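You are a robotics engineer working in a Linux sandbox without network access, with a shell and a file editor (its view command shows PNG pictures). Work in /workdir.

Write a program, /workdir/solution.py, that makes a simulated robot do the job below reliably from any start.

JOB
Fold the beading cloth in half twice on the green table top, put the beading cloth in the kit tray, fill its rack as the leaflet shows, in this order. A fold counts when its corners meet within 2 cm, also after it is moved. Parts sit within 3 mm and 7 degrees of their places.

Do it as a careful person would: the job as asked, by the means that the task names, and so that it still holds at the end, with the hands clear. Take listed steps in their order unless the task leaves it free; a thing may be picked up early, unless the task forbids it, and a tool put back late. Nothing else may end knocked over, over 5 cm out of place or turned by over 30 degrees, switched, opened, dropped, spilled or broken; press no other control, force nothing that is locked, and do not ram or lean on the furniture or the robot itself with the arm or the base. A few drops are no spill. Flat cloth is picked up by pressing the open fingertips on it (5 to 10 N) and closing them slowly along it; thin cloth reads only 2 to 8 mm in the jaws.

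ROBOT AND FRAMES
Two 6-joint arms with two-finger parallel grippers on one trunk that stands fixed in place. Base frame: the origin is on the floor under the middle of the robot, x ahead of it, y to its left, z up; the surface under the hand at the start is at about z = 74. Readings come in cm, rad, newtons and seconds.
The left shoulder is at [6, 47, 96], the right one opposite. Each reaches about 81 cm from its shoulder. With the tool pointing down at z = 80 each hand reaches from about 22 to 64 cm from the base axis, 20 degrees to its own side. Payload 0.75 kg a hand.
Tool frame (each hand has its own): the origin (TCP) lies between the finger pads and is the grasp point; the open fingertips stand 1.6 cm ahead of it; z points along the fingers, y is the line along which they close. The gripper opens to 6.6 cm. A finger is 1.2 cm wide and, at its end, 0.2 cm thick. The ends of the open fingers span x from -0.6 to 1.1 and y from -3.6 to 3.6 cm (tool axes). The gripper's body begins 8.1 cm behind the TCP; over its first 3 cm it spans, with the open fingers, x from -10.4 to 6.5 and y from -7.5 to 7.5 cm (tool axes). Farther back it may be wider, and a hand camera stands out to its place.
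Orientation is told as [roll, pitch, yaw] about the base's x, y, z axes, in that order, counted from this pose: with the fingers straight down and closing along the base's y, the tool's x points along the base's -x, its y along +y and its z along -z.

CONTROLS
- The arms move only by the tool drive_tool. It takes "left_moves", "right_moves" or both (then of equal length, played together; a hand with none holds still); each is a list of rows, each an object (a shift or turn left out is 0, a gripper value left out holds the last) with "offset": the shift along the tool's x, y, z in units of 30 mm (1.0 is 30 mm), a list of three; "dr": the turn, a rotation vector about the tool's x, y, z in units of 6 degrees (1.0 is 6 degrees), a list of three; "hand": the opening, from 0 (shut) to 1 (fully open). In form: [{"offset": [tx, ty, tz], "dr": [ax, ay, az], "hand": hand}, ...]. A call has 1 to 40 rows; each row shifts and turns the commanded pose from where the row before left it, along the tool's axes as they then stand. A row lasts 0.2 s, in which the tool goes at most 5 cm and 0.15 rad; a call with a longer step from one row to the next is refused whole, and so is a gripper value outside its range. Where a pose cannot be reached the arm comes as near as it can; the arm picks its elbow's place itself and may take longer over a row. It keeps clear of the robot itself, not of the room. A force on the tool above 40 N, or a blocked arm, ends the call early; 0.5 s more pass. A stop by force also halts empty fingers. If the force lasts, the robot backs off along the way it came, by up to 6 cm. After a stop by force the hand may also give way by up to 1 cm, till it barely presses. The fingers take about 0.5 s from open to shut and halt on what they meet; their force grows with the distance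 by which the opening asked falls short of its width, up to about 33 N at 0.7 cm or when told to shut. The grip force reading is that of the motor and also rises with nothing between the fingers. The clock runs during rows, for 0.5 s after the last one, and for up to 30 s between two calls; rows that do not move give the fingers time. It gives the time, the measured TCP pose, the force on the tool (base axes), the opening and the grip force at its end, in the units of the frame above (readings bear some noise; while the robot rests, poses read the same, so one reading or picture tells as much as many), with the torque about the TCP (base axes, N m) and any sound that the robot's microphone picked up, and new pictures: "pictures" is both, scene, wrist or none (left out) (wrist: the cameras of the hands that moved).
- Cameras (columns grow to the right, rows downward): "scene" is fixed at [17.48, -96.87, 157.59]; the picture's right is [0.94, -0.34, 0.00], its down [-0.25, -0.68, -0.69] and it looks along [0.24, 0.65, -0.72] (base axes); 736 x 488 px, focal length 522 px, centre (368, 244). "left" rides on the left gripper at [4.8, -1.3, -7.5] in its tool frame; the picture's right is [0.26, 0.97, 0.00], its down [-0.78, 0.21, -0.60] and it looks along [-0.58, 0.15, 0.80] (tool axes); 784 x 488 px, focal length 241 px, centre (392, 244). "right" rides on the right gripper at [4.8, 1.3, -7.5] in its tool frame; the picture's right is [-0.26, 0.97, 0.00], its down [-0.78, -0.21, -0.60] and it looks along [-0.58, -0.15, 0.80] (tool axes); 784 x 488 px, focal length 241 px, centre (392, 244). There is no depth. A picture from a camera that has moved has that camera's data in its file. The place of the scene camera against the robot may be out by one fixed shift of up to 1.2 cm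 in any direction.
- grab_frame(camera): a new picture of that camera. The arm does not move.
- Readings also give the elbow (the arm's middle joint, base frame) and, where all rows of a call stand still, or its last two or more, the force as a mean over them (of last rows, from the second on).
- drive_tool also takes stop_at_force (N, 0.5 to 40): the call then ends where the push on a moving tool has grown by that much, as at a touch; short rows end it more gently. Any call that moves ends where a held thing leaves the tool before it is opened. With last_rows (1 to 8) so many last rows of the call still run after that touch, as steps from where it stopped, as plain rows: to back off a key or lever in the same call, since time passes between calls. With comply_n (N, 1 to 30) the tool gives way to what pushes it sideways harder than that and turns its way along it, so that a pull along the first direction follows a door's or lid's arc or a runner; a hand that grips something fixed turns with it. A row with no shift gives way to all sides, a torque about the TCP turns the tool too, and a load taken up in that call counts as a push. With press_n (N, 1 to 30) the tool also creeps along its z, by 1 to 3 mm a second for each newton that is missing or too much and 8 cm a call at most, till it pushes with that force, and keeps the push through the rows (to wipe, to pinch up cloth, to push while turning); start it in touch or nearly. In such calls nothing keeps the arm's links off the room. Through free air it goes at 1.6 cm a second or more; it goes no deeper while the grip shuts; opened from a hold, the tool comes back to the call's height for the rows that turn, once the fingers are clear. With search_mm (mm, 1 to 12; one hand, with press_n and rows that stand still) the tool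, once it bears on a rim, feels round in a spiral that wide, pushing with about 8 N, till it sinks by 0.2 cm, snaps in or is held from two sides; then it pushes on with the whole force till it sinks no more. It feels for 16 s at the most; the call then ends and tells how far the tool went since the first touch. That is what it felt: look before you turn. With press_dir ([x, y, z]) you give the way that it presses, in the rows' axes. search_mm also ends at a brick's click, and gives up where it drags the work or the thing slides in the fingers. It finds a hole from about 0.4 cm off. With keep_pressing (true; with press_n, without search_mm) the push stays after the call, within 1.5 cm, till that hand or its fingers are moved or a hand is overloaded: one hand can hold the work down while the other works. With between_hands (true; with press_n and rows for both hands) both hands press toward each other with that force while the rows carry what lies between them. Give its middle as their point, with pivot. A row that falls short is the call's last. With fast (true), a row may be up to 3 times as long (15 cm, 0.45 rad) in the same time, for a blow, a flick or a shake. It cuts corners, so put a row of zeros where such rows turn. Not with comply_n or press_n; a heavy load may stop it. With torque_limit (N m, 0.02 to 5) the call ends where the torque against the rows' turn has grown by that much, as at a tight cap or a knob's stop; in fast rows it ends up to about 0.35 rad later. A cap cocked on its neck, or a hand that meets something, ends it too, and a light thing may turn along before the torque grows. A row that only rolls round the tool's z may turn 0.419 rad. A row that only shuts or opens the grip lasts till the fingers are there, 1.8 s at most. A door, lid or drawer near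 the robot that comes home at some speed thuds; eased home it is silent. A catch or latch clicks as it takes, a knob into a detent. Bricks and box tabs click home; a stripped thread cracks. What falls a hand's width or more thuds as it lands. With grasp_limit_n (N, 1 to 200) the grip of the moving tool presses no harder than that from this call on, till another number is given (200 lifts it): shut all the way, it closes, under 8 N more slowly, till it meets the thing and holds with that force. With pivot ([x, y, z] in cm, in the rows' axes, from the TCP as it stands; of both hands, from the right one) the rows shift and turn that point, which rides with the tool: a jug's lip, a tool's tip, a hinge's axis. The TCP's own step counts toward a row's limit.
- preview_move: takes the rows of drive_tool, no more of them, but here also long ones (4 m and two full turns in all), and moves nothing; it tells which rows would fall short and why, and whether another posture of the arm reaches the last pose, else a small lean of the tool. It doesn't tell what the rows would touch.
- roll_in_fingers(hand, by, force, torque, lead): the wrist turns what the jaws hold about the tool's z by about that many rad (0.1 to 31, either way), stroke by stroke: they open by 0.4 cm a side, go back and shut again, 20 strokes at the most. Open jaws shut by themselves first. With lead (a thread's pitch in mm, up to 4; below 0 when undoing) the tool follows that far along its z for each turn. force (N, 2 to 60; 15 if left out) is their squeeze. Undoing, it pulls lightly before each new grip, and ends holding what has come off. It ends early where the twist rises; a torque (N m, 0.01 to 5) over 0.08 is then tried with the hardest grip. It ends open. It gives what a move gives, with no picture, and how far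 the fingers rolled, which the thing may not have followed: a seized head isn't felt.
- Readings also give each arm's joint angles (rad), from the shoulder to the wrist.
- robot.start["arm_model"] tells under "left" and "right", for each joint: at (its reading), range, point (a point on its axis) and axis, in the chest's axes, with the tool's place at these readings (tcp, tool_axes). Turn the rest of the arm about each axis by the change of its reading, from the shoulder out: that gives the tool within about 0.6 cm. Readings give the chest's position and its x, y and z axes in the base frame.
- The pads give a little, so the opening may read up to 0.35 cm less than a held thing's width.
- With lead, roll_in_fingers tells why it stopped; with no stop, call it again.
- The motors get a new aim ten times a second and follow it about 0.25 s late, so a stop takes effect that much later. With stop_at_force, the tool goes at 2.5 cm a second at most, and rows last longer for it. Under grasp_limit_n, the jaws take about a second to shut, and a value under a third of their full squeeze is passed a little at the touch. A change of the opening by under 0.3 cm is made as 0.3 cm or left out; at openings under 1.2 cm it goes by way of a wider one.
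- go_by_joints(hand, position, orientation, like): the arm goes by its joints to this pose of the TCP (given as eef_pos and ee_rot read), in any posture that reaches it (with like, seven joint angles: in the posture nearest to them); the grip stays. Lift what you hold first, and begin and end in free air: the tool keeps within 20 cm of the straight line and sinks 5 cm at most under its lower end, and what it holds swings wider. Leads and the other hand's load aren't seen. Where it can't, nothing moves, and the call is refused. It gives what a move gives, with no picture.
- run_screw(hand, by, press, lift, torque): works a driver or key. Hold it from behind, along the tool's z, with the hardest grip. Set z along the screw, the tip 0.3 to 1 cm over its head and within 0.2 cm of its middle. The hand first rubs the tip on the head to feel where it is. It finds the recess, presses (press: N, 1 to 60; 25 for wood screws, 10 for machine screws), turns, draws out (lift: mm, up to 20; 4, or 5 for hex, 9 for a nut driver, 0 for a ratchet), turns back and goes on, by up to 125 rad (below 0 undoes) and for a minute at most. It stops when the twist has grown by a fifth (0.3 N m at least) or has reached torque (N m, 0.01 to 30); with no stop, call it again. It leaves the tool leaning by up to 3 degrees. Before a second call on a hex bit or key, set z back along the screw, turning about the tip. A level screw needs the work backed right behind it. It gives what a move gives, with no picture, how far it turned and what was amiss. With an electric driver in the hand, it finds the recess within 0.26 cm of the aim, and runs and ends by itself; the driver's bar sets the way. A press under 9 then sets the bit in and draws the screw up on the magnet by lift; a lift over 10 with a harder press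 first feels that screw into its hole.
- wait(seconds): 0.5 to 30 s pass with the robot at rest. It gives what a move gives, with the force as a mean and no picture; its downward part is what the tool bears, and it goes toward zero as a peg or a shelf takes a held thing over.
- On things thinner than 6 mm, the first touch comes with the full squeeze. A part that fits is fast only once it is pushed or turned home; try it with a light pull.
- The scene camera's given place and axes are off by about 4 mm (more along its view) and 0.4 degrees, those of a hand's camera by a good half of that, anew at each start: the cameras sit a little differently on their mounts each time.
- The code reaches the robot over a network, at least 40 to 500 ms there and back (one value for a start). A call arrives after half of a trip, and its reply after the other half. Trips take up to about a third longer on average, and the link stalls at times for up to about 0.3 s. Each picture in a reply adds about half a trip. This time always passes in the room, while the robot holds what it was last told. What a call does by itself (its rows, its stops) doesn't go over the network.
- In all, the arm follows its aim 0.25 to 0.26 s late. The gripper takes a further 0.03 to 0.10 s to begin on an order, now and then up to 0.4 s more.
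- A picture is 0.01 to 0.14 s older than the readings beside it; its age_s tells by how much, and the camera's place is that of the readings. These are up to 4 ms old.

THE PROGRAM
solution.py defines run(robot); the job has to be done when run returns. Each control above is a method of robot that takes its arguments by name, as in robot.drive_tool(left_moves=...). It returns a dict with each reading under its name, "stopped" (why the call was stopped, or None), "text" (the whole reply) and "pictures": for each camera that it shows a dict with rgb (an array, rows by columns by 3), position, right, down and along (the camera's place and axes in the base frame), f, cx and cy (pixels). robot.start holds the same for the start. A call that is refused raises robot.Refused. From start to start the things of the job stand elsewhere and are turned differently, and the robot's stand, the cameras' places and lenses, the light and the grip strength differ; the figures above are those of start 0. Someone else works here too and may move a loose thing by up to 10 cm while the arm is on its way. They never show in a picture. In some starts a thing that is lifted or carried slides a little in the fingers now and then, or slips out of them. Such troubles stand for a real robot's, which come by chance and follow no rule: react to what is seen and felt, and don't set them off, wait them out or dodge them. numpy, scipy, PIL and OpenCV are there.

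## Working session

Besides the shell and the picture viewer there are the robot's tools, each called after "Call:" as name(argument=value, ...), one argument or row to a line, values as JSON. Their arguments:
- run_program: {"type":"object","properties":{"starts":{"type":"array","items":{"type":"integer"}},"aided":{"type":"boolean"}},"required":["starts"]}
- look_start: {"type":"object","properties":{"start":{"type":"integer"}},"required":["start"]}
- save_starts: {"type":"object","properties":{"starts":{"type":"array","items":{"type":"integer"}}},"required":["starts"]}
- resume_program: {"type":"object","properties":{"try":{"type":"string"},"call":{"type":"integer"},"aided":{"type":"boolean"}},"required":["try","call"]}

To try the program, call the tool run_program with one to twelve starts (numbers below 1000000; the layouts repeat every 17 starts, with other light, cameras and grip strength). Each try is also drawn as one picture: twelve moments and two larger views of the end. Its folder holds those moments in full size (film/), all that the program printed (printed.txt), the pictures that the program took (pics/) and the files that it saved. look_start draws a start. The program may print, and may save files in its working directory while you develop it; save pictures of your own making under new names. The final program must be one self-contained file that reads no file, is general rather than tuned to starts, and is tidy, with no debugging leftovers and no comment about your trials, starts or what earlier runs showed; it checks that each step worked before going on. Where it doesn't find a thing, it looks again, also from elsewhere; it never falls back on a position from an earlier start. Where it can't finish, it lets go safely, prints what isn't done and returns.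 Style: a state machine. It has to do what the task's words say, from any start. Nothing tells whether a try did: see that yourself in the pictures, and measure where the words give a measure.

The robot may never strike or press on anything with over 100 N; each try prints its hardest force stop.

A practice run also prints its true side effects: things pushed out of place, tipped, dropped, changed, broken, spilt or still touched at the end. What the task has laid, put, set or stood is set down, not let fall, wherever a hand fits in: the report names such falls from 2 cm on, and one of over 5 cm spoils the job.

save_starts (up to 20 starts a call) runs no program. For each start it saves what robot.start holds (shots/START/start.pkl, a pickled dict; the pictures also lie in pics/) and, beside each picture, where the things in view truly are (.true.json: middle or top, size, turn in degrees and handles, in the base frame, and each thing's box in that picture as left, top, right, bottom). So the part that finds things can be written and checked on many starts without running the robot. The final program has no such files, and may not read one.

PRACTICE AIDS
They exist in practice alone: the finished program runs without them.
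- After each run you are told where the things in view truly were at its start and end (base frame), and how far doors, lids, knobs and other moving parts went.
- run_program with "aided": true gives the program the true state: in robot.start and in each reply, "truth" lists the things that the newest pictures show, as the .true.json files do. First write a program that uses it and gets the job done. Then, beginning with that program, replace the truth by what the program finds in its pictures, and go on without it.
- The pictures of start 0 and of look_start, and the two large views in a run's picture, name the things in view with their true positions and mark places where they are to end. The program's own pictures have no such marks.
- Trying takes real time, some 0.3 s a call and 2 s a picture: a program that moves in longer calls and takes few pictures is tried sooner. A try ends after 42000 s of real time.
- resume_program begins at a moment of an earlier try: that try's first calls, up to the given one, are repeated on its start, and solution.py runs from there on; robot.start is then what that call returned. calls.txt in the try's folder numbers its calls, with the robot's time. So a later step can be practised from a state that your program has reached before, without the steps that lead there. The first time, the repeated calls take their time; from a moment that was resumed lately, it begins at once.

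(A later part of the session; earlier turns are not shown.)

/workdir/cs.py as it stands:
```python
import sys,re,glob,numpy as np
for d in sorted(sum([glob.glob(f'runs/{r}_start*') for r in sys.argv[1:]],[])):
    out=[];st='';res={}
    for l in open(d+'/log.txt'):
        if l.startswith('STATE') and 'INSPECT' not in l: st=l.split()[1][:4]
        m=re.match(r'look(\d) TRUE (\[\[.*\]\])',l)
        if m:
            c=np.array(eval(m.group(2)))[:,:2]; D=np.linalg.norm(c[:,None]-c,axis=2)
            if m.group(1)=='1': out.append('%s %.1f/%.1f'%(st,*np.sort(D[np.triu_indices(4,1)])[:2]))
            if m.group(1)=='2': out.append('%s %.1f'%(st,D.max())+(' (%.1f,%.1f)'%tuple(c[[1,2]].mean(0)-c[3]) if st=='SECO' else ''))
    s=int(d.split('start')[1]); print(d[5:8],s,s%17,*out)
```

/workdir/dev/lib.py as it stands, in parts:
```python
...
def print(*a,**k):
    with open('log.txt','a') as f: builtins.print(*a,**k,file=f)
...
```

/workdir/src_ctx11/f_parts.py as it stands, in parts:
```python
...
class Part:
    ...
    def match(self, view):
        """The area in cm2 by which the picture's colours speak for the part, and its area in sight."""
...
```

Call:
run_program(
  starts=[6001,6002,6003,6004,6005,6006,6008,6012,6029,3022,3023,3024],
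  aided=true,
)

```text
start 6001: the program ran to its end; ended at 552 s after 221 calls; force stops 0; side effects: none; picture: runs/042_start6001/film.png
truly, at the start (base frame, cm): beading cloth middle [44.0, -3.5, 74.1], its own corners [[25.8, 11.6, 74.1], [28.9, -20.6, 74.1], [61.1, -18.0, 74.1], [58.0, 14.2, 74.1]], 100% lying open; green table top top [54.5, -2.0, 74.0], turned -90.0 degrees; kit tray top [50.0, -35.5, 74.5], turned -90.0 degrees; sample tube middle [43.9, 29.5, 77.2], turned -24.0 degrees; sample tube middle [60.3, 28.6, 77.2], turned 61.0 degrees; sample tube middle [33.1, 22.4, 77.2], turned 148.0 degrees; needle case middle [43.4, 19.3, 77.2], turned -96.0 degrees; thread bobbin middle [27.0, 18.9, 75.1], turned 99.0 degrees; thread bobbin middle [48.9, 23.3, 75.1], turned 152.0 degrees; beeswax cake middle [55.8, 21.7, 75.7], turned -166.0 degrees; kit tray middle [46.0, -35.5, 77.5], turned -90.0 degrees
truly, at the end (base frame, cm): beading cloth middle [49.5, -35.7, 75.0], its own corners [[41.7, -27.7, 74.7], [41.5, -28.4, 75.0], [41.5, -29.0, 75.2], [42.0, -27.9, 74.6]], 26% lying open; green table top top [54.5, -2.0, 74.0], turned -90.0 degrees; kit tray top [50.5, -35.5, 74.5], turned -88.0 degrees; sample tube middle [33.8, -26.0, 77.8], turned -23.0 degrees; sample tube middle [33.9, -30.0, 77.8], turned 46.0 degrees; sample tube middle [34.0, -33.9, 77.8], turned 164.0 degrees; needle case middle [34.0, -37.6, 77.8], turned -95.0 degrees; thread bobbin middle [34.3, -41.2, 77.5], turned 130.0 degrees; thread bobbin middle [34.2, -41.3, 79.7], turned 154.0 degrees; beeswax cake middle [34.3, -45.6, 76.3], turned -163.0 degrees; kit tray middle [46.5, -35.7, 77.5], turned -88.0 degrees; leaflet middle [74.0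, -37.3, 87.3], turned -91.0 degrees
The job is done.

start 6002: the program ran to its end; ended at 531 s after 224 calls; force stops 0; side effects: none; picture: runs/042_start6002/film.png
truly, at the start (base frame, cm): beading cloth middle [43.1, -0.8, 74.1], its own corners [[25.3, 14.8, 74.1], [27.6, -17.5, 74.1], [59.9, -15.7, 74.1], [57.5, 16.5, 74.1]], 100% lying open; green table top top [54.5, -2.0, 74.0], turned -90.0 degrees; kit tray top [50.0, -35.5, 74.5], turned -90.0 degrees; sample tube middle [45.4, 28.0, 77.2], turned -21.0 degrees; sample tube middle [46.6, 37.7, 77.2], turned -137.0 degrees; sample tube middle [60.1, 34.9, 77.2], turned 57.0 degrees; needle case middle [29.8, 27.4, 77.2], turned -75.0 degrees; thread bobbin middle [39.8, 34.6, 75.1], turned -140.0 degrees; thread bobbin middle [30.2, 40.5, 75.1], turned 169.0 degrees; beeswax cake middle [35.4, 22.7, 75.7], turned -44.0 degrees; kit tray middle [46.0, -35.5, 77.5], turned -90.0 degrees
truly, at the end (base frame, cm): beading cloth middle [47.9, -36.5, 75.0], its own corners [[39.7, -28.6, 74.8], [40.0, -28.9, 74.9], [40.0, -29.7, 75.1], [40.1, -29.0, 74.6]], 27% lying open; green table top top [54.5, -2.0, 74.0], turned -90.0 degrees; kit tray top [49.4, -36.2, 74.5], turned -92.0 degrees; sample tube middle [33.3, -25.5, 77.8], turned -16.0 degrees; sample tube middle [33.2, -29.5, 77.8], turned -160.0 degrees; sample tube middle [33.0, -33.4, 77.8], turned 47.0 degrees; needle case middle [33.0, -37.1, 77.8], turned -55.0 degrees; thread bobbin middle [32.8, -40.7, 77.5], turned -151.0 degrees; thread bobbin middle [32.7, -40.8, 79.7], turned 159.0 degrees; beeswax cake middle [32.6, -45.2, 76.3], turned -32.0 degrees; kit tray middle [45.4, -36.1, 77.5], turned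 -92.0 degrees; leaflet middle [74.1, -39.2, 87.3], turned -89.0 degrees
The job is done.

start 6003: the program ran to its end; ended at 491 s after 212 calls; force stops 0; side effects: none; picture: runs/042_start6003/film.png
truly, at the start (base frame, cm): beading cloth middle [38.9, 1.9, 74.1], its own corners [[21.8, 18.2, 74.1], [22.9, -14.2, 74.1], [55.2, -13.7, 74.1], [54.1, 18.6, 74.1]], 100% lying open; green table top top [49.5, 3.0, 74.0], turned -90.0 degrees; kit tray top [45.0, -30.5, 74.5], turned -90.0 degrees; sample tube middle [32.9, 26.0, 77.2], turned 72.0 degrees; sample tube middle [52.4, 30.8, 77.2], turned -77.0 degrees; sample tube middle [32.3, 40.4, 77.2], turned -54.0 degrees; needle case middle [37.2, 35.8, 77.2], turned -64.0 degrees; thread bobbin middle [37.5, 29.0, 75.1], turned 85.0 degrees; thread bobbin middle [44.9, 41.6, 75.1], turned 65.0 degrees; beeswax cake middle [36.6, 55.4, 75.7], turned 62.0 degrees; kit tray middle [41.0, -30.5, 77.5], turned -90.0 degrees
truly, at the end (base frame, cm): beading cloth middle [43.7, -30.1, 75.0], its own corners [[35.2, -22.3, 74.8], [35.6, -22.7, 74.9], [35.8, -23.4, 75.1], [35.8, -22.9, 74.6]], 26% lying open; green table top top [49.5, 3.0, 74.0], turned -90.0 degrees; kit tray top [45.0, -30.5, 74.5], turned -90.0 degrees; sample tube middle [28.5, -20.5, 77.8], turned 87.0 degrees; sample tube middle [28.5, -24.4, 77.8], turned -93.0 degrees; sample tube middle [28.5, -28.2, 77.8], turned -68.0 degrees; needle case middle [28.6, -31.9, 77.8], turned -81.0 degrees; thread bobbin middle [28.6, -35.6, 77.5], turned 81.0 degrees; thread bobbin middle [28.6, -35.6, 79.7], turned 35.0 degrees; beeswax cake middle [28.5, -39.9, 76.3], turned 18.0 degrees; kit tray middle [41.0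, -30.5, 77.5], turned -90.0 degrees; leaflet middle [69.4, -31.2, 87.3], turned -91.0 degrees
The job is done.

start 6004: the program ran to its end; ended at 510 s after 214 calls; force stops 0; side effects: none; picture: runs/042_start6004/film.png
truly, at the start (base frame, cm): beading cloth middle [45.4, -3.2, 74.1], its own corners [[26.7, 11.4, 74.1], [30.9, -20.7, 74.1], [63.0, -17.2, 74.1], [58.8, 14.9, 74.1]], 100% lying open; green table top top [54.5, -2.0, 74.0], turned -90.0 degrees; kit tray top [50.0, -35.5, 74.5], turned -90.0 degrees; sample tube middle [42.2, 32.1, 77.2], turned 40.0 degrees; sample tube middle [35.0, 19.2, 77.2], turned -174.0 degrees; sample tube middle [40.8, 19.1, 77.2], turned 44.0 degrees; needle case middle [33.6, 35.0, 77.2], turned -117.0 degrees; thread bobbin middle [35.0, 44.6, 75.1], turned 138.0 degrees; thread bobbin middle [48.4, 41.5, 75.1], turned -67.0 degrees; beeswax cake middle [30.6, 26.5, 75.7], turned -24.0 degrees; kit tray middle [46.0, -35.5, 77.5], turned -90.0 degrees
truly, at the end (base frame, cm): beading cloth middle [47.9, -35.7, 75.0], its own corners [[39.2, -28.9, 74.8], [39.1, -29.0, 74.9], [39.0, -29.5, 75.0], [39.7, -29.4, 74.6]], 27% lying open; green table top top [54.5, -2.0, 74.0], turned -90.0 degrees; kit tray top [50.0, -35.6, 74.5], turned -89.0 degrees; sample tube middle [33.4, -25.8, 77.8], turned 24.0 degrees; sample tube middle [33.4, -29.8, 77.8], turned -159.0 degrees; sample tube middle [33.5, -33.6, 77.8], turned 59.0 degrees; needle case middle [33.5, -37.3, 77.8], turned -119.0 degrees; thread bobbin middle [33.6, -41.0, 77.5], turned 120.0 degrees; thread bobbin middle [33.6, -40.9, 79.7], turned -97.0 degrees; beeswax cake middle [33.5, -45.4, 76.3], turned -2.0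 degrees; kit tray middle [46.0, -35.7, 77.5], turned -89.0 degrees
The job is done.

start 6005: the program ran to its end; ended at 510 s after 227 calls; force stops 0; side effects: none; picture: runs/042_start6005/film.png
truly, at the start (base frame, cm): beading cloth middle [44.9, -0.8, 74.1], its own corners [[27.8, 15.5, 74.1], [28.8, -16.8, 74.1], [61.1, -16.4, 74.1], [60.1, 15.9, 74.1]], 100% lying open; green table top top [54.5, -2.0, 74.0], turned -90.0 degrees; kit tray top [50.0, -35.5, 74.5], turned -90.0 degrees; sample tube middle [32.6, 49.4, 77.2], turned -91.0 degrees; sample tube middle [34.0, 26.2, 77.2], turned 34.0 degrees; sample tube middle [37.0, 38.4, 77.2], turned -169.0 degrees; needle case middle [47.4, 19.1, 77.2], turned -80.0 degrees; thread bobbin middle [37.8, 47.8, 75.1], turned -40.0 degrees; thread bobbin middle [43.0, 23.6, 75.1], turned -31.0 degrees; beeswax cake middle [56.9, 22.9, 75.7], turned -15.0 degrees
truly, at the end (base frame, cm): beading cloth middle [48.3, -35.5, 75.0], its own corners [[40.2, -27.7, 74.8], [40.1, -28.2, 75.0], [39.9, -29.0, 75.1], [40.5, -28.1, 74.6]], 27% lying open; green table top top [54.5, -2.0, 74.0], turned -90.0 degrees; kit tray top [49.7, -35.9, 74.5], turned -91.0 degrees; sample tube middle [33.3, -25.6, 77.8], turned -124.0 degrees; sample tube middle [33.4, -29.5, 77.8], turned 34.0 degrees; sample tube middle [33.2, -33.5, 77.8], turned 176.0 degrees; needle case middle [33.2, -37.1, 77.8], turned -88.0 degrees; thread bobbin middle [33.1, -40.8, 77.5], turned -70.0 degrees; thread bobbin middle [33.0, -40.8, 79.7], turned -32.0 degrees; beeswax cake middle [33.0, -45.0, 76.3], turned 0.0 degrees; kit tray middle [45.7, -35.9, 77.5], turned -91.0 degrees
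The job is done.

start 6006: the program ran to its end; ended at 571 s after 211 calls; force stops 0; side effects: none; picture: runs/042_start6006/film.png
truly, at the start (base frame, cm): beading cloth middle [44.7, -4.2, 74.1], its own corners [[28.2, 12.7, 74.1], [28.1, -19.7, 74.1], [60.4, -20.3, 74.1], [60.5, 11.9, 74.1]], 100% lying open; green table top top [54.5, -2.0, 74.0], turned -90.0 degrees; kit tray top [50.0, -35.5, 74.5], turned -90.0 degrees; sample tube middle [61.6, 25.1, 77.2], turned -39.0 degrees; sample tube middle [36.2, 20.5, 77.2], turned -32.0 degrees; sample tube middle [34.7, 45.3, 77.2], turned -157.0 degrees; needle case middle [44.9, 35.3, 77.2], turned -100.0 degrees; thread bobbin middle [27.2, 17.8, 75.1], turned -12.0 degrees; thread bobbin middle [55.8, 37.7, 75.1], turned -144.0 degrees; beeswax cake middle [32.0, 28.9, 75.7], turned 170.0 degrees; kit tray middle [46.0, -35.5, 77.5], turned -90.0 degrees
truly, at the end (base frame, cm): beading cloth middle [48.6, -35.8, 75.0], its own corners [[40.7, -27.7, 74.8], [40.7, -28.2, 74.9], [40.6, -28.9, 75.1], [41.0, -28.1, 74.6]], 27% lying open; green table top top [54.5, -2.0, 74.0], turned -90.0 degrees; kit tray top [50.0, -35.5, 74.5], turned -90.0 degrees; sample tube middle [33.6, -25.6, 77.8], turned -54.0 degrees; sample tube middle [33.4, -29.5, 77.8], turned -18.0 degrees; sample tube middle [33.6, -33.4, 77.8], turned 174.0 degrees; needle case middle [33.6, -37.0, 77.8], turned -114.0 degrees; thread bobbin middle [33.6, -40.7, 77.5], turned 18.0 degrees; thread bobbin middle [33.6, -40.8, 79.7], turned -158.0 degrees; beeswax cake middle [33.6, -45.1, 76.3], turned 169.0 degrees; kit tray middle [46.0, -35.5, 77.5], turned -90.0 degrees; leaflet middle [74.2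, -27.9, 87.3], turned -90.0 degrees
The job is done.

start 6008: the program ran to its end; ended at 528 s after 215 calls; force stops 0; side effects: none; picture: runs/042_start6008/film.png
truly, at the start (base frame, cm): beading cloth middle [46.6, -0.1, 74.1], its own corners [[28.6, 15.4, 74.1], [31.2, -16.9, 74.1], [63.5, -14.9, 74.1], [60.9, 17.3, 74.1]], 100% lying open; green table top top [54.5, -2.0, 74.0], turned -90.0 degrees; kit tray top [50.0, -35.5, 74.5], turned -90.0 degrees; sample tube middle [40.7, 50.4, 77.2], turned -14.0 degrees; sample tube middle [37.3, 21.2, 77.2], turned -54.0 degrees; sample tube middle [32.3, 37.8, 77.2], turned -124.0 degrees; needle case middle [42.7, 29.5, 77.2], turned -59.0 degrees; thread bobbin middle [55.3, 24.5, 75.1], turned -157.0 degrees; thread bobbin middle [45.2, 18.4, 75.1], turned -110.0 degrees; beeswax cake middle [29.3, 24.5, 75.7], turned 165.0 degrees; kit tray middle [46.0, -35.5, 77.5], turned -90.0 degrees
truly, at the end (base frame, cm): beading cloth middle [49.0, -35.5, 75.0], its own corners [[40.7, -27.7, 74.8], [40.9, -28.2, 74.9], [40.8, -28.9, 75.1], [41.0, -28.1, 74.6]], 27% lying open; green table top top [54.5, -2.0, 74.0], turned -90.0 degrees; kit tray top [50.0, -35.5, 74.5], turned -90.0 degrees; sample tube middle [33.6, -25.6, 77.8], turned -45.0 degrees; sample tube middle [33.6, -29.5, 77.8], turned -38.0 degrees; sample tube middle [33.5, -33.3, 77.8], turned -138.0 degrees; needle case middle [33.5, -37.0, 77.8], turned -61.0 degrees; thread bobbin middle [33.5, -40.8, 77.5], turned -157.0 degrees; thread bobbin middle [33.6, -40.8, 79.7], turned -110.0 degrees; beeswax cake middle [33.6, -45.0, 76.3], turned -178.0 degrees; kit tray middle [46.0, -35.5, 77.5], turned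 -90.0 degrees
The job is done.

start 6012: the program ran to its end; ended at 544 s after 232 calls; force stops 0; side effects: none; picture: runs/042_start6012/film.png
truly, at the start (base frame, cm): beading cloth middle [49.6, 0.0, 74.1], its own corners [[32.2, 16.0, 74.1], [33.8, -16.3, 74.1], [66.1, -15.3, 74.1], [64.5, 16.9, 74.1]], 100% lying open; green table top top [59.5, -2.0, 74.0], turned -90.0 degrees; kit tray top [55.0, -35.5, 74.5], turned -90.0 degrees; sample tube middle [58.2, 32.4, 77.2], turned -90.0 degrees; sample tube middle [47.4, 26.0, 77.2], turned 60.0 degrees; sample tube middle [41.1, 42.5, 77.2], turned -151.0 degrees; needle case middle [42.4, 28.0, 77.2], turned -74.0 degrees; thread bobbin middle [36.5, 36.3, 75.1], turned 29.0 degrees; thread bobbin middle [63.4, 44.1, 75.1], turned 97.0 degrees; beeswax cake middle [38.1, 26.0, 75.7], turned -96.0 degrees
truly, at the end (base frame, cm): beading cloth middle [54.6, -36.0, 75.0], its own corners [[47.6, -27.4, 74.8], [47.3, -27.5, 74.9], [47.3, -27.9, 75.3], [48.0, -28.1, 74.6]], 27% lying open; green table top top [59.5, -2.0, 74.0], turned -90.0 degrees; kit tray top [55.0, -35.5, 74.5], turned -90.0 degrees; sample tube middle [38.5, -25.4, 77.8], turned -105.0 degrees; sample tube middle [38.6, -29.5, 77.8], turned 60.0 degrees; sample tube middle [38.5, -33.2, 77.8], turned 179.0 degrees; needle case middle [38.6, -36.9, 77.8], turned -73.0 degrees; thread bobbin middle [38.6, -40.6, 77.5], turned 14.0 degrees; thread bobbin middle [38.5, -40.6, 79.7], turned 77.0 degrees; beeswax cake middle [38.6, -45.0, 76.3], turned -91.0 degrees; kit tray middle [51.0, -35.5, 77.5], turned -90.0 degrees
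The job is done.

start 6029: the program ran to its end; ended at 515 s after 213 calls; force stops 0; side effects: none; picture: runs/042_start6029/film.png
truly, at the start (base frame, cm): beading cloth middle [49.6, 0.0, 74.1], its own corners [[32.2, 16.0, 74.1], [33.8, -16.3, 74.1], [66.1, -15.3, 74.1], [64.5, 16.9, 74.1]], 100% lying open; green table top top [59.5, -2.0, 74.0], turned -90.0 degrees; kit tray top [55.0, -35.5, 74.5], turned -90.0 degrees; sample tube middle [58.2, 32.4, 77.2], turned -90.0 degrees; sample tube middle [47.4, 26.0, 77.2], turned 60.0 degrees; sample tube middle [41.1, 42.5, 77.2], turned -151.0 degrees; needle case middle [42.4, 28.0, 77.2], turned -74.0 degrees; thread bobbin middle [36.5, 36.3, 75.1], turned 29.0 degrees; thread bobbin middle [63.4, 44.1, 75.1], turned 97.0 degrees; beeswax cake middle [38.1, 26.0, 75.7], turned -96.0 degrees; kit tray middle [51.0, -35.5, 77.5], turned -90.0 degrees
truly, at the end (base frame, cm): beading cloth middle [54.0, -35.6, 74.9], its own corners [[45.8, -27.5, 74.8], [46.2, -27.9, 74.9], [46.2, -28.7, 75.3], [46.4, -28.0, 74.6]], 27% lying open; green table top top [59.5, -2.0, 74.0], turned -90.0 degrees; kit tray top [55.0, -35.5, 74.5], turned -90.0 degrees; sample tube middle [38.5, -25.4, 77.8], turned -105.0 degrees; sample tube middle [38.5, -29.4, 77.8], turned 59.0 degrees; sample tube middle [38.5, -33.3, 77.8], turned -179.0 degrees; needle case middle [38.5, -37.0, 77.8], turned -72.0 degrees; thread bobbin middle [38.5, -40.6, 77.5], turned 15.0 degrees; thread bobbin middle [38.5, -40.8, 79.7], turned 68.0 degrees; beeswax cake middle [38.5, -45.1, 76.3], turned -96.0 degrees; kit tray middle [51.0, -35.5, 77.5], turned -90.0 degrees
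The job is done.

start 3022: the program ran to its end; ended at 784 s after 268 calls; force stops 0; side effects: none; picture: runs/042_start3022/film.png
truly, at the start (base frame, cm): beading cloth middle [46.6, 9.9, 74.1], its own corners [[28.6, 25.4, 74.1], [31.2, -6.9, 74.1], [63.5, -4.9, 74.1], [60.9, 27.3, 74.1]], 100% lying open; sample tube middle [63.4, 32.3, 77.2], turned -65.0 degrees; sample tube middle [36.7, 34.4, 77.2], turned 143.0 degrees; sample tube middle [28.7, 40.2, 77.2], turned -104.0 degrees; needle case middle [35.3, 43.7, 77.2], turned -66.0 degrees; thread bobbin middle [43.2, 38.9, 75.1], turned -78.0 degrees; thread bobbin middle [30.2, 34.4, 75.1], turned 158.0 degrees; beeswax cake middle [59.2, 39.1, 75.7], turned -39.0 degrees; kit tray middle [46.0, -25.5, 77.5], turned -90.0 degrees
truly, at the end (base frame, cm): beading cloth middle [48.9, -26.5, 75.0], its own corners [[41.2, -18.5, 74.8], [41.2, -18.6, 74.9], [41.3, -19.0, 75.1], [41.5, -19.1, 74.6]], 27% lying open; kit tray top [49.7, -25.9, 74.5], turned -90.0 degrees; sample tube middle [33.2, -15.9, 77.8], turned -79.0 degrees; sample tube middle [33.2, -19.7, 77.8], turned -28.0 degrees; sample tube middle [33.3, -23.7, 77.8], turned -114.0 degrees; needle case middle [33.1, -27.4, 77.8], turned -98.0 degrees; thread bobbin middle [33.2, -31.2, 77.5], turned -73.0 degrees; thread bobbin middle [33.3, -31.1, 79.7], turned -158.0 degrees; beeswax cake middle [33.3, -35.4, 76.3], turned -54.0 degrees; kit tray middle [45.7, -25.9, 77.5], turned -90.0 degrees; leaflet middle [74.5, -28.5, 87.3], turned -89.0 degrees
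The job is done.

start 3023: the program ran to its end; ended at 673 s after 266 calls; force stops 0; side effects: none; picture: runs/042_start3023/film.png
truly, at the start (base frame, cm): beading cloth middle [44.4, 4.0, 74.1], its own corners [[26.0, 18.9, 74.1], [29.6, -13.3, 74.1], [61.8, -10.2, 74.1], [58.1, 21.9, 74.1]], 100% lying open; green table top top [54.5, 3.0, 74.0], turned -90.0 degrees; kit tray top [50.0, -30.5, 74.5], turned -90.0 degrees; sample tube middle [50.7, 27.8, 77.2], turned 141.0 degrees; sample tube middle [29.4, 45.4, 77.2], turned 98.0 degrees; sample tube middle [34.8, 40.0, 77.2], turned -113.0 degrees; needle case middle [32.0, 23.4, 77.2], turned -117.0 degrees; thread bobbin middle [44.7, 44.1, 75.1], turned -136.0 degrees; thread bobbin middle [50.5, 37.8, 75.1], turned 80.0 degrees; beeswax cake middle [37.8, 28.7, 75.7], turned 38.0 degrees; kit tray middle [46.0, -30.5, 77.5], turned -90.0 degrees
truly, at the end (base frame, cm): beading cloth middle [49.0, -30.6, 75.0], its own corners [[41.7, -22.2, 74.8], [41.6, -22.6, 74.9], [41.6, -22.9, 75.1], [41.9, -22.8, 74.6]], 26% lying open; kit tray top [50.0, -30.5, 74.5], turned -90.0 degrees; sample tube middle [33.5, -20.4, 77.8], turned 145.0 degrees; sample tube middle [33.6, -24.4, 77.8], turned 68.0 degrees; sample tube middle [33.6, -28.4, 77.8], turned 43.0 degrees; needle case middle [33.6, -32.0, 77.8], turned -22.0 degrees; thread bobbin middle [33.6, -35.7, 77.5], turned -167.0 degrees; thread bobbin middle [33.4, -35.6, 79.7], turned 65.0 degrees; beeswax cake middle [33.5, -40.1, 76.3], turned 40.0 degrees; kit tray middle [46.0, -30.5, 77.5], turned -90.0 degrees; leaflet middle [74.7, -32.8, 87.3], turned -90.0 degrees
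The job is done.

start 3024: the program ran to its end; ended at 533 s after 228 calls; force stops 0; side effects: none; picture: runs/042_start3024/film.png
truly, at the start (base frame, cm): beading cloth middle [46.3, -4.5, 74.1], its own corners [[27.9, 10.4, 74.1], [31.5, -21.8, 74.1], [63.7, -18.7, 74.1], [60.0, 13.4, 74.1]], 100% lying open; green table top top [54.5, -2.0, 74.0], turned -90.0 degrees; kit tray top [50.0, -35.5, 74.5], turned -90.0 degrees; sample tube middle [50.8, 26.3, 77.2], turned 79.0 degrees; sample tube middle [30.0, 39.1, 77.2], turned -110.0 degrees; sample tube middle [56.5, 24.2, 77.2], turned 105.0 degrees; needle case middle [45.8, 22.3, 77.2], turned -90.0 degrees; thread bobbin middle [60.4, 32.4, 75.1], turned 180.0 degrees; thread bobbin middle [49.6, 36.2, 75.1], turned -59.0 degrees; beeswax cake middle [39.6, 41.2, 75.7], turned 174.0 degrees; kit tray middle [46.0, -35.5, 77.5], turned -90.0 degrees
truly, at the end (base frame, cm): beading cloth middle [48.7, -35.8, 75.0], its own corners [[40.1, -28.3, 74.8], [40.7, -28.7, 74.9], [40.4, -29.6, 75.1], [40.6, -28.6, 74.6]], 27% lying open; green table top top [54.5, -2.0, 74.0], turned -90.0 degrees; kit tray top [50.0, -35.5, 74.5], turned -90.0 degrees; sample tube middle [33.5, -25.6, 77.8], turned -27.0 degrees; sample tube middle [33.6, -29.5, 77.8], turned -125.0 degrees; sample tube middle [33.5, -33.4, 77.8], turned 107.0 degrees; needle case middle [33.6, -37.0, 77.8], turned -91.0 degrees; thread bobbin middle [33.6, -40.8, 77.5], turned -117.0 degrees; thread bobbin middle [33.6, -40.8, 79.7], turned -75.0 degrees; beeswax cake middle [33.6, -45.1, 76.3], turned 160.0 degrees; kit tray middle [46.0, -35.5, 77.5], turned -90.0 degrees
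The job is done.
```

```bash
cd /workdir; python3 cs.py 042; for d in runs/042_start*; do echo $d $(grep -c "STATE" $d/log.txt) $(grep -E "^STATE" $d/log.txt | awk '{print $2}' | sort | uniq -c | awk '{printf "%s:%s ", $2, $1}'); grep -E "EVENT|SHORT|SEARCHED|FORCED|KNOCK|CRASH" $d/log.txt | cut -c1-160; done
```

```text
042 3022 13 FIRS 0.9/0.9 SECO 1.5 (-0.3,1.1) MAKE 1.5 STOW 0.8
042 3023 14 FIRS 0.9/0.9 SECO 0.9 (-0.2,0.7) MAKE 0.9 STOW 0.7
042 3024 15 FIRS 0.7/0.9 SECO 0.9 (0.2,0.2) MAKE 0.9 STOW 1.3
042 6001 0 FIRS 0.8/0.9 SECO 1.0 (-0.3,0.1) MAKE 1.0 STOW 1.3
042 6002 1 FIRS 0.8/0.9 SECO 0.9 (0.0,0.4) MAKE 0.9 STOW 1.2
042 6003 2 FIRS 0.9/0.9 SECO 1.0 (0.1,0.6) MAKE 0.9 STOW 1.3
042 6004 3 FIRS 0.8/0.9 SECO 1.5 (-0.2,1.3) MAKE 1.5 STOW 0.8
042 6005 4 FIRS 0.8/0.9 SECO 0.9 (-0.3,0.4) MAKE 0.8 MAKE 0.9 STOW 1.3
042 6006 5 FIRS 0.8/0.9 SECO 0.9 (-0.2,0.2) MAKE 0.9 MAKE 0.9 STOW 1.2
042 6008 7 FIRS 0.9/1.0 SECO 0.9 (0.0,0.4) MAKE 1.0 STOW 1.2
042 6012 11 FIRS 0.8/1.0 SECO 1.7 (-0.3,1.4) MAKE 1.7 STOW 0.8
042 6029 11 FIRS 0.9/1.1 SECO 1.0 (-0.0,0.6) MAKE 1.0 STOW 1.3
runs/042_start3022 86 CALIBRATE:1 CHECK_RACK:3 FIND_TRAY:1 FIRST_FOLD:1 INSPECT_CLOTH:4 MAKE_ROOM:1 NEXT_PART:35 PICK:18 SEARCH:5 SEAT:8 SECOND_FOLD:1 SET_DOWN:7 STOW:1
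KNOCK green tube True
KNOCK black bobbin True
runs/042_start3023 110 CALIBRATE:1 CHECK_RACK:1 FIND_TRAY:1 FIRST_FOLD:1 INSPECT_CLOTH:4 MAKE_ROOM:1 NEXT_PART:46 PICK:30 RECOVER:5 SEARCH:3 SEAT:7 SECOND_FOLD:1 SET_DOWN:8 STOW:1
KNOCK blue tube True
KNOCK needle case True
SHORT left [-4.83 -0.62 -1.3 ] [-0.96 -0.99 52.43] [0.831, -0.094, 0.0, 2.613, 1.143, 0.056, 1.861] t: 321.2 left_eef_pos: [26.76, 22.82, 85.57] left_ee_rot: [-
EVENT the left arm fell short
SHORT left [-11.17  -5.34  -8.42] [-41.14  -0.81 175.04] [0.578, 0.112, 0.0, 1.902, -3.061, -1.276, -2.649] t: 341.2 left_eef_pos: [33.18, 27.42, 92.59] left_ee
EVENT the left arm fell short
SHORT left [ 4.3   0.13 -6.22] [-0.23  0.37  0.31] [1.34, 0.166, 0.0, 2.48, -1.134, 0.667, -0.897] t: 357.9 left_eef_pos: [23.29, 22.36, 81.92] left_ee_rot: [-0
EVENT the left arm fell short
SHORT left [ 4.3   0.22 -6.24] [-0.2   0.24  0.01] [1.34, 0.166, 0.0, 2.477, -1.126, 0.668, -0.904] t: 379.8 left_eef_pos: [23.29, 22.25, 81.95] left_ee_rot: [-
EVENT the left arm fell short
SHORT left [12.69 -1.69 -4.95] [   1.31   25.34 -113.78] [0.984, -0.258, 0.0, 2.566, -0.466, 0.435, -3.042] t: 387.5 left_eef_pos: [25.04, 25.18, 88.65] left_ee
EVENT the left arm fell short
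runs/042_start3024 75 CALIBRATE:1 CHECK_RACK:1 FIND_TRAY:1 FIRST_FOLD:1 INSPECT_CLOTH:4 MAKE_ROOM:1 NEXT_PART:31 PICK:16 SEARCH:3 SEAT:7 SECOND_FOLD:1 SET_DOWN:7 STOW:1
KNOCK red tube True
KNOCK purple bobbin True
runs/042_start6001 69 CALIBRATE:1 CHECK_RACK:1 FIND_TRAY:1 FIRST_FOLD:1 INSPECT_CLOTH:4 MAKE_ROOM:1 NEXT_PART:29 PICK:14 SEARCH:1 SEAT:7 SECOND_FOLD:1 SET_DOWN:7 STOW:1
SEARCHED [ 0.6  -0.31  0.19] .0, 95.98] chest axes: [[1.0, 0.0, 0.0], [0.0, 1.0, 0.0], [0.0, 0.0, 1.0]] stopped in row 3 (right hand): it sank and bears again, 
runs/042_start6002 79 CALIBRATE:1 CHECK_RACK:1 FIND_TRAY:1 FIRST_FOLD:1 INSPECT_CLOTH:4 MAKE_ROOM:1 NEXT_PART:33 PICK:18 SEARCH:3 SEAT:7 SECOND_FOLD:1 SET_DOWN:7 STOW:1
runs/042_start6003 71 CALIBRATE:1 CHECK_RACK:1 FIND_TRAY:1 FIRST_FOLD:1 INSPECT_CLOTH:4 MAKE_ROOM:1 NEXT_PART:30 PICK:15 SEARCH:1 SEAT:7 SECOND_FOLD:1 SET_DOWN:7 STOW:1
runs/042_start6004 69 CALIBRATE:1 CHECK_RACK:1 FIND_TRAY:1 FIRST_FOLD:1 INSPECT_CLOTH:4 MAKE_ROOM:1 NEXT_PART:29 PICK:14 SEARCH:1 SEAT:7 SECOND_FOLD:1 SET_DOWN:7 STOW:1
SEARCHED [-0.11 -0.43  0.15] 0.0, 96.0] chest axes: [[1.0, 0.0, 0.0], [0.0, 1.0, 0.0], [0.0, 0.0, 1.0]] stopped in row 3 (right hand): it sank and bears again, 
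runs/042_start6005 73 CALIBRATE:1 CHECK_RACK:1 FIND_TRAY:1 FIRST_FOLD:1 INSPECT_CLOTH:5 MAKE_ROOM:2 NEXT_PART:30 PICK:15 SEARCH:1 SEAT:7 SECOND_FOLD:1 SET_DOWN:7 STOW:1
runs/042_start6006 71 CALIBRATE:1 CHECK_RACK:1 FIND_TRAY:1 FIRST_FOLD:1 INSPECT_CLOTH:5 MAKE_ROOM:2 NEXT_PART:29 PICK:14 SEARCH:1 SEAT:7 SECOND_FOLD:1 SET_DOWN:7 STOW:1
runs/042_start6008 69 CALIBRATE:1 CHECK_RACK:1 FIND_TRAY:1 FIRST_FOLD:1 INSPECT_CLOTH:4 MAKE_ROOM:1 NEXT_PART:29 PICK:14 SEARCH:1 SEAT:7 SECOND_FOLD:1 SET_DOWN:7 STOW:1
runs/042_start6012 71 CALIBRATE:1 CHECK_RACK:1 FIND_TRAY:1 FIRST_FOLD:1 INSPECT_CLOTH:4 MAKE_ROOM:1 NEXT_PART:30 PICK:14 SEARCH:1 SEAT:8 SECOND_FOLD:1 SET_DOWN:7 STOW:1
runs/042_start6029 69 CALIBRATE:1 CHECK_RACK:1 FIND_TRAY:1 FIRST_FOLD:1 INSPECT_CLOTH:4 MAKE_ROOM:1 NEXT_PART:29 PICK:14 SEARCH:1 SEAT:7 SECOND_FOLD:1 SET_DOWN:7 STOW:1
```

View /workdir/runs/042_start6002/film.png

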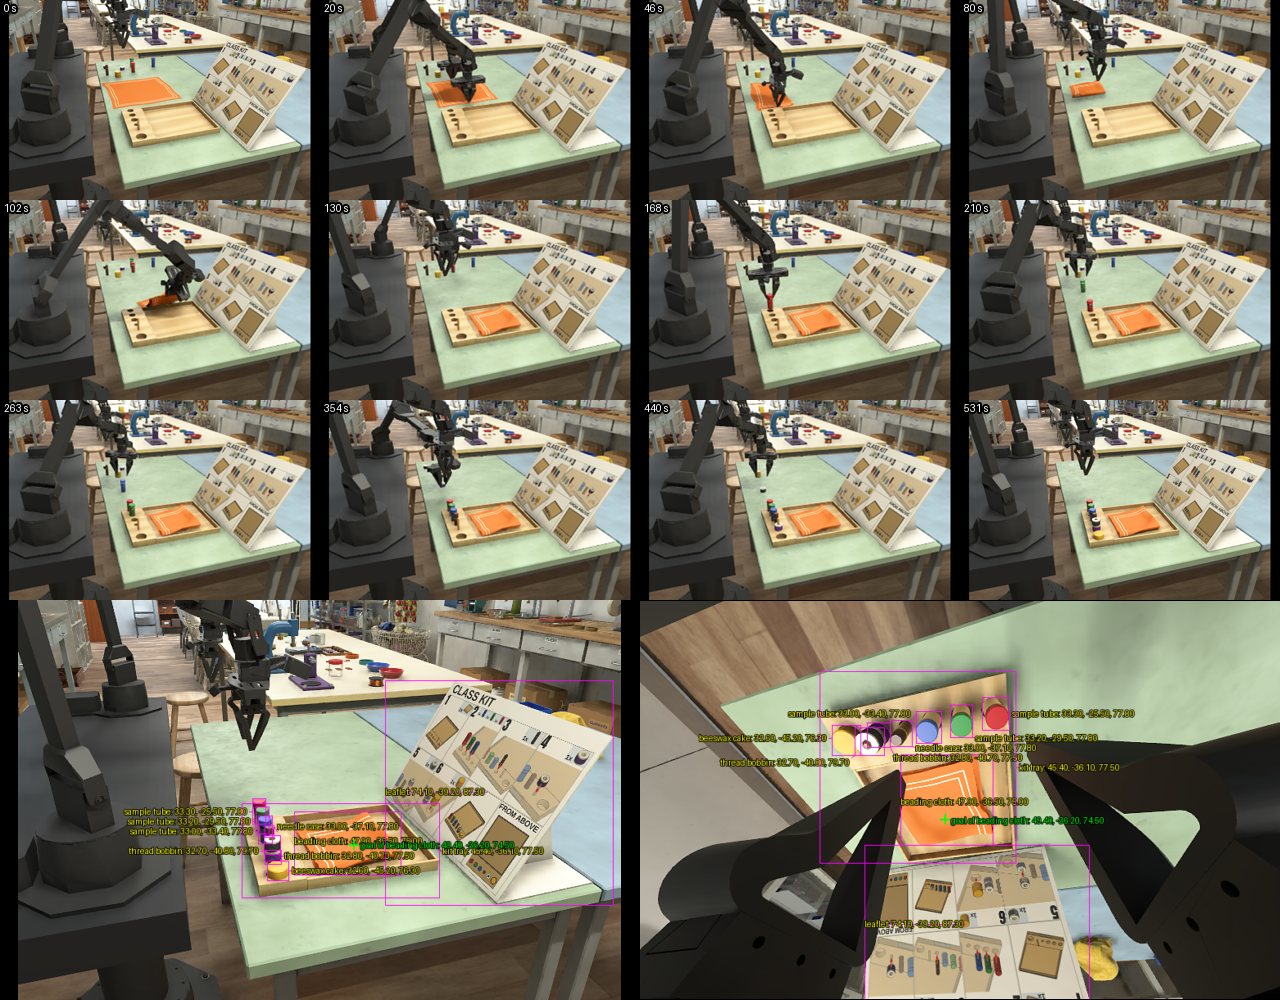

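```bash
cd /workdir && cat > t49.py <<'E'
import sys,glob,pickle,re,numpy as np
for d in sorted(glob.glob(f'runs/{sys.argv[1]}_start*')):
    last=None; out=[]
    log=open(d+'/log.txt').read().splitlines()
    st={};cur=''
    for l in log:
        if l.startswith('STATE'): cur=l[6:]
        m=re.match(r'  \[(\d+)\]',l)
        if m: st[int(m[1])]=cur
    for f in sorted(glob.glob(d+'/v*.pkl')):
        v=pickle.load(open(f,'rb'))
        t=[t for t in v['truth'] or [] if t['name']=='kit tray' and 'middle' in t]
        if not t: continue
        now=np.r_[t[0]['middle'][:2], t[0].get('turn_deg',t[0].get('turn',0))]
        c=int(f.split('/v')[-1][:3])
        if last is not None and np.abs(now-last)[:2].max()>0.12: out.append(f'{c}:{st.get(c)} {np.round(now-last,2)}')
        last=now
    print(d[-4:],out)
E
python3 t49.py 042; python3 - <<'E'
import pickle,glob
v=pickle.load(open(sorted(glob.glob('/workdir/runs/042_start6002/v*.pkl'))[40],'rb'))
print([t for t in v['truth'] if t['name']=='kit tray'])
E
```

```text
3022 []
3023 []
3024 []
6001 []
6002 []
6003 []
6004 []
6005 []
6006 []
6008 []
6012 []
6029 []
[{'name': 'kit tray', 'top': [50.0, -35.5, 74.5], 'size': [22.6, 22.6], 'yaw': -90.0}, {'name': 'kit tray', 'centre': [46.0, -35.5, 77.5], 'size': [24.0, 32.0, 7.1], 'yaw': -90.0, 'tilt': 0, 'foot_top_z': [74.0, 81.1]}]
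```

```bash
cd /workdir && grep -n -E "STATE|KNOCK|SHORT|EVENT|found|UNTANG|STOOD|^AT" runs/042_start3023/log.txt | sed -n '38,125p' | grep -v NEXT_PART | cut -c1-220
```

```text
203:AT green tube right [ 0.19 -0.03  0.07] 0.58 lean 0
206:STATE SEAT green tube
224:STATE PICK blue tube
227:     found blue tube [34.99 40.21]  1.5; needle case [31.99 23.7 ]  1.4; black bobbin [50.79 37.85]  1.3;
234:AT blue tube left [ 0.22 -0.17  0.01] 0.56 lean 0
236:KNOCK blue tube True
244:STATE SEARCH blue tube
247:     found wax [37.77 29.08]  1.6; purple bobbin [44.71 44.53]  1.6; needle case [31.84 23.84]  1.4; black bobbin [50.58 38.12]  1.4; blue tube [33.26 37.14] LYING 0.9;
248:STATE PICK blue tube
251:     found purple bobbin [44.71 44.39]  1.7; wax [37.73 28.84]  1.6; black bobbin [50.6  37.93]  1.5; blue tube [33.12 36.88] LYING 1.5;
260:AT blue tube left [0.05 0.01 0.13] 0.36 lean 34
263:STATE SET_DOWN blue tube
271:STOOD blue tube [34.06 -0.41 74.09] [-0.63  0.1 ]
275:     found purple bobbin [45.17 43.16]  1.4; black bobbin [50.94 36.76]  1.2;
277:STATE PICK blue tube
280:     found black bobbin [50.43 37.98]  1.4; blue tube [33.65  0.09]  1.0;
289:AT blue tube right [ 0.24  0.01 -0.01] 0.48 lean 0
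292:STATE SEAT blue tube
309:STATE PICK needle case
312:     found wax [37.78 28.67]  1.6; purple bobbin [44.8  44.06]  1.6; black bobbin [50.68 37.68]  1.5; needle case [31.84 23.44]  1.4;
319:AT needle case left [0.1  0.01 0.14] 0.83 lean 0
321:KNOCK needle case True
329:STATE SEARCH needle case
332:     found purple bobbin [44.55 44.67]  1.6; wax [37.67 29.21]  1.5; black bobbin [50.47 38.26]  1.4; needle case [29.47 23.59] LYING 1.1;
333:STATE PICK needle case
336:     found needle case [29.54 23.02] LYING 1.2;
338:STATE PICK needle case
339:SHORT left [-4.83 -0.62 -1.3 ] [-0.96 -0.99 52.43] [0.831, -0.094, 0.0, 2.613, 1.143, 0.056, 1.861] t: 321.2 left_eef_pos: [26.76, 22.82, 85.57] left_ee_rot: [-0.044, 0.598, 2.145] left_wrist_force: [5.8, -4.0, -1.6]
341:EVENT the left arm fell short
342:STATE RECOVER needle case
344:UNTANGLED left [30.44 29.17 95.35] [0.648, -0.086, 0.0, 2.035, -0.033, 1.218, 0.604] t: 324.5 left_eef_pos: [30.89, 28.94, 95.37] left_ee_rot: [0.04, 0.004, -0.054] left_wrist_force: [-5.1, 3.6, -2.5] left_torque: [-
347:STATE PICK needle case
350:     found needle case [29.64 23.17] LYING 1.4;
352:STATE PICK needle case
355:     found needle case [29.5  22.93] LYING 1.2;
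357:STATE PICK needle case
358:SHORT left [-11.17  -5.34  -8.42] [-41.14  -0.81 175.04] [0.578, 0.112, 0.0, 1.902, -3.061, -1.276, -2.649] t: 341.2 left_eef_pos: [33.18, 27.42, 92.59] left_ee_rot: [0.007, 0.166, -0.054] left_wrist_force: [6.3, -3.
360:EVENT the left arm fell short
361:STATE RECOVER needle case
363:UNTANGLED left [30.56 29.21 94.95] [0.649, -0.073, 0.0, 2.04, -0.044, 1.201, 0.595] t: 346.7 left_eef_pos: [31.13, 28.97, 94.86] left_ee_rot: [0.047, -0.002, -0.07] left_wrist_force: [0.1, -1.3, -4.0] left_torque: [-
366:STATE PICK needle case
369:     found needle case [29.66 23.19] LYING 1.4;
374:SHORT left [ 4.3   0.13 -6.22] [-0.23  0.37  0.31] [1.34, 0.166, 0.0, 2.48, -1.134, 0.667, -0.897] t: 357.9 left_eef_pos: [23.29, 22.36, 81.92] left_ee_rot: [-0.04, 0.615, 3.053] left_wrist_force: [-1.0, -0.9, 3.3] l
376:EVENT the left arm fell short
377:STATE RECOVER needle case
381:STATE PICK needle case
384:     found needle case [29.67 23.2 ] LYING 1.3;
386:STATE PICK needle case
389:     found needle case [29.51 22.99] LYING 1.2;
391:STATE PICK needle case
394:     found needle case [29.66 23.17] LYING 1.3;
399:SHORT left [ 4.3   0.22 -6.24] [-0.2   0.24  0.01] [1.34, 0.166, 0.0, 2.477, -1.126, 0.668, -0.904] t: 379.8 left_eef_pos: [23.29, 22.25, 81.95] left_ee_rot: [-0.039, 0.613, 3.058] left_wrist_force: [-0.5, -1.3, 3.3]
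401:EVENT the left arm fell short
402:STATE RECOVER needle case
406:STATE PICK needle case
409:     found needle case [29.66 23.15] LYING 1.4;
411:STATE PICK needle case
412:SHORT left [12.69 -1.69 -4.95] [   1.31   25.34 -113.78] [0.984, -0.258, 0.0, 2.566, -0.466, 0.435, -3.042] t: 387.5 left_eef_pos: [25.04, 25.18, 88.65] left_ee_rot: [-0.324, 0.358, 1.815] left_wrist_force: [-1.5, -0
414:EVENT the left arm fell short
415:STATE RECOVER needle case
417:UNTANGLED left [30.47 29.21 95.37] [0.651, -0.087, 0.0, 2.037, -0.038, 1.216, 0.599] t: 392.3 left_eef_pos: [30.88, 28.97, 95.38] left_ee_rot: [0.044, 0.0, -0.065] left_wrist_force: [-5.6, 3.3, -2.9] left_torque: [-0
420:STATE PICK needle case
423:     found needle case [29.42 23.01] LYING 1.2;
432:AT needle case left [-0.09 -0.22  0.02] 0.43 lean 34
435:STATE SET_DOWN needle case
443:STOOD needle case [34.06 -0.39 74.06] [-0.4   0.67]
447:     found purple bobbin [45.24 43.31]  1.4; black bobbin [51.06 36.89]  1.3; needle case [35.38 -0.17]  0.9;
```

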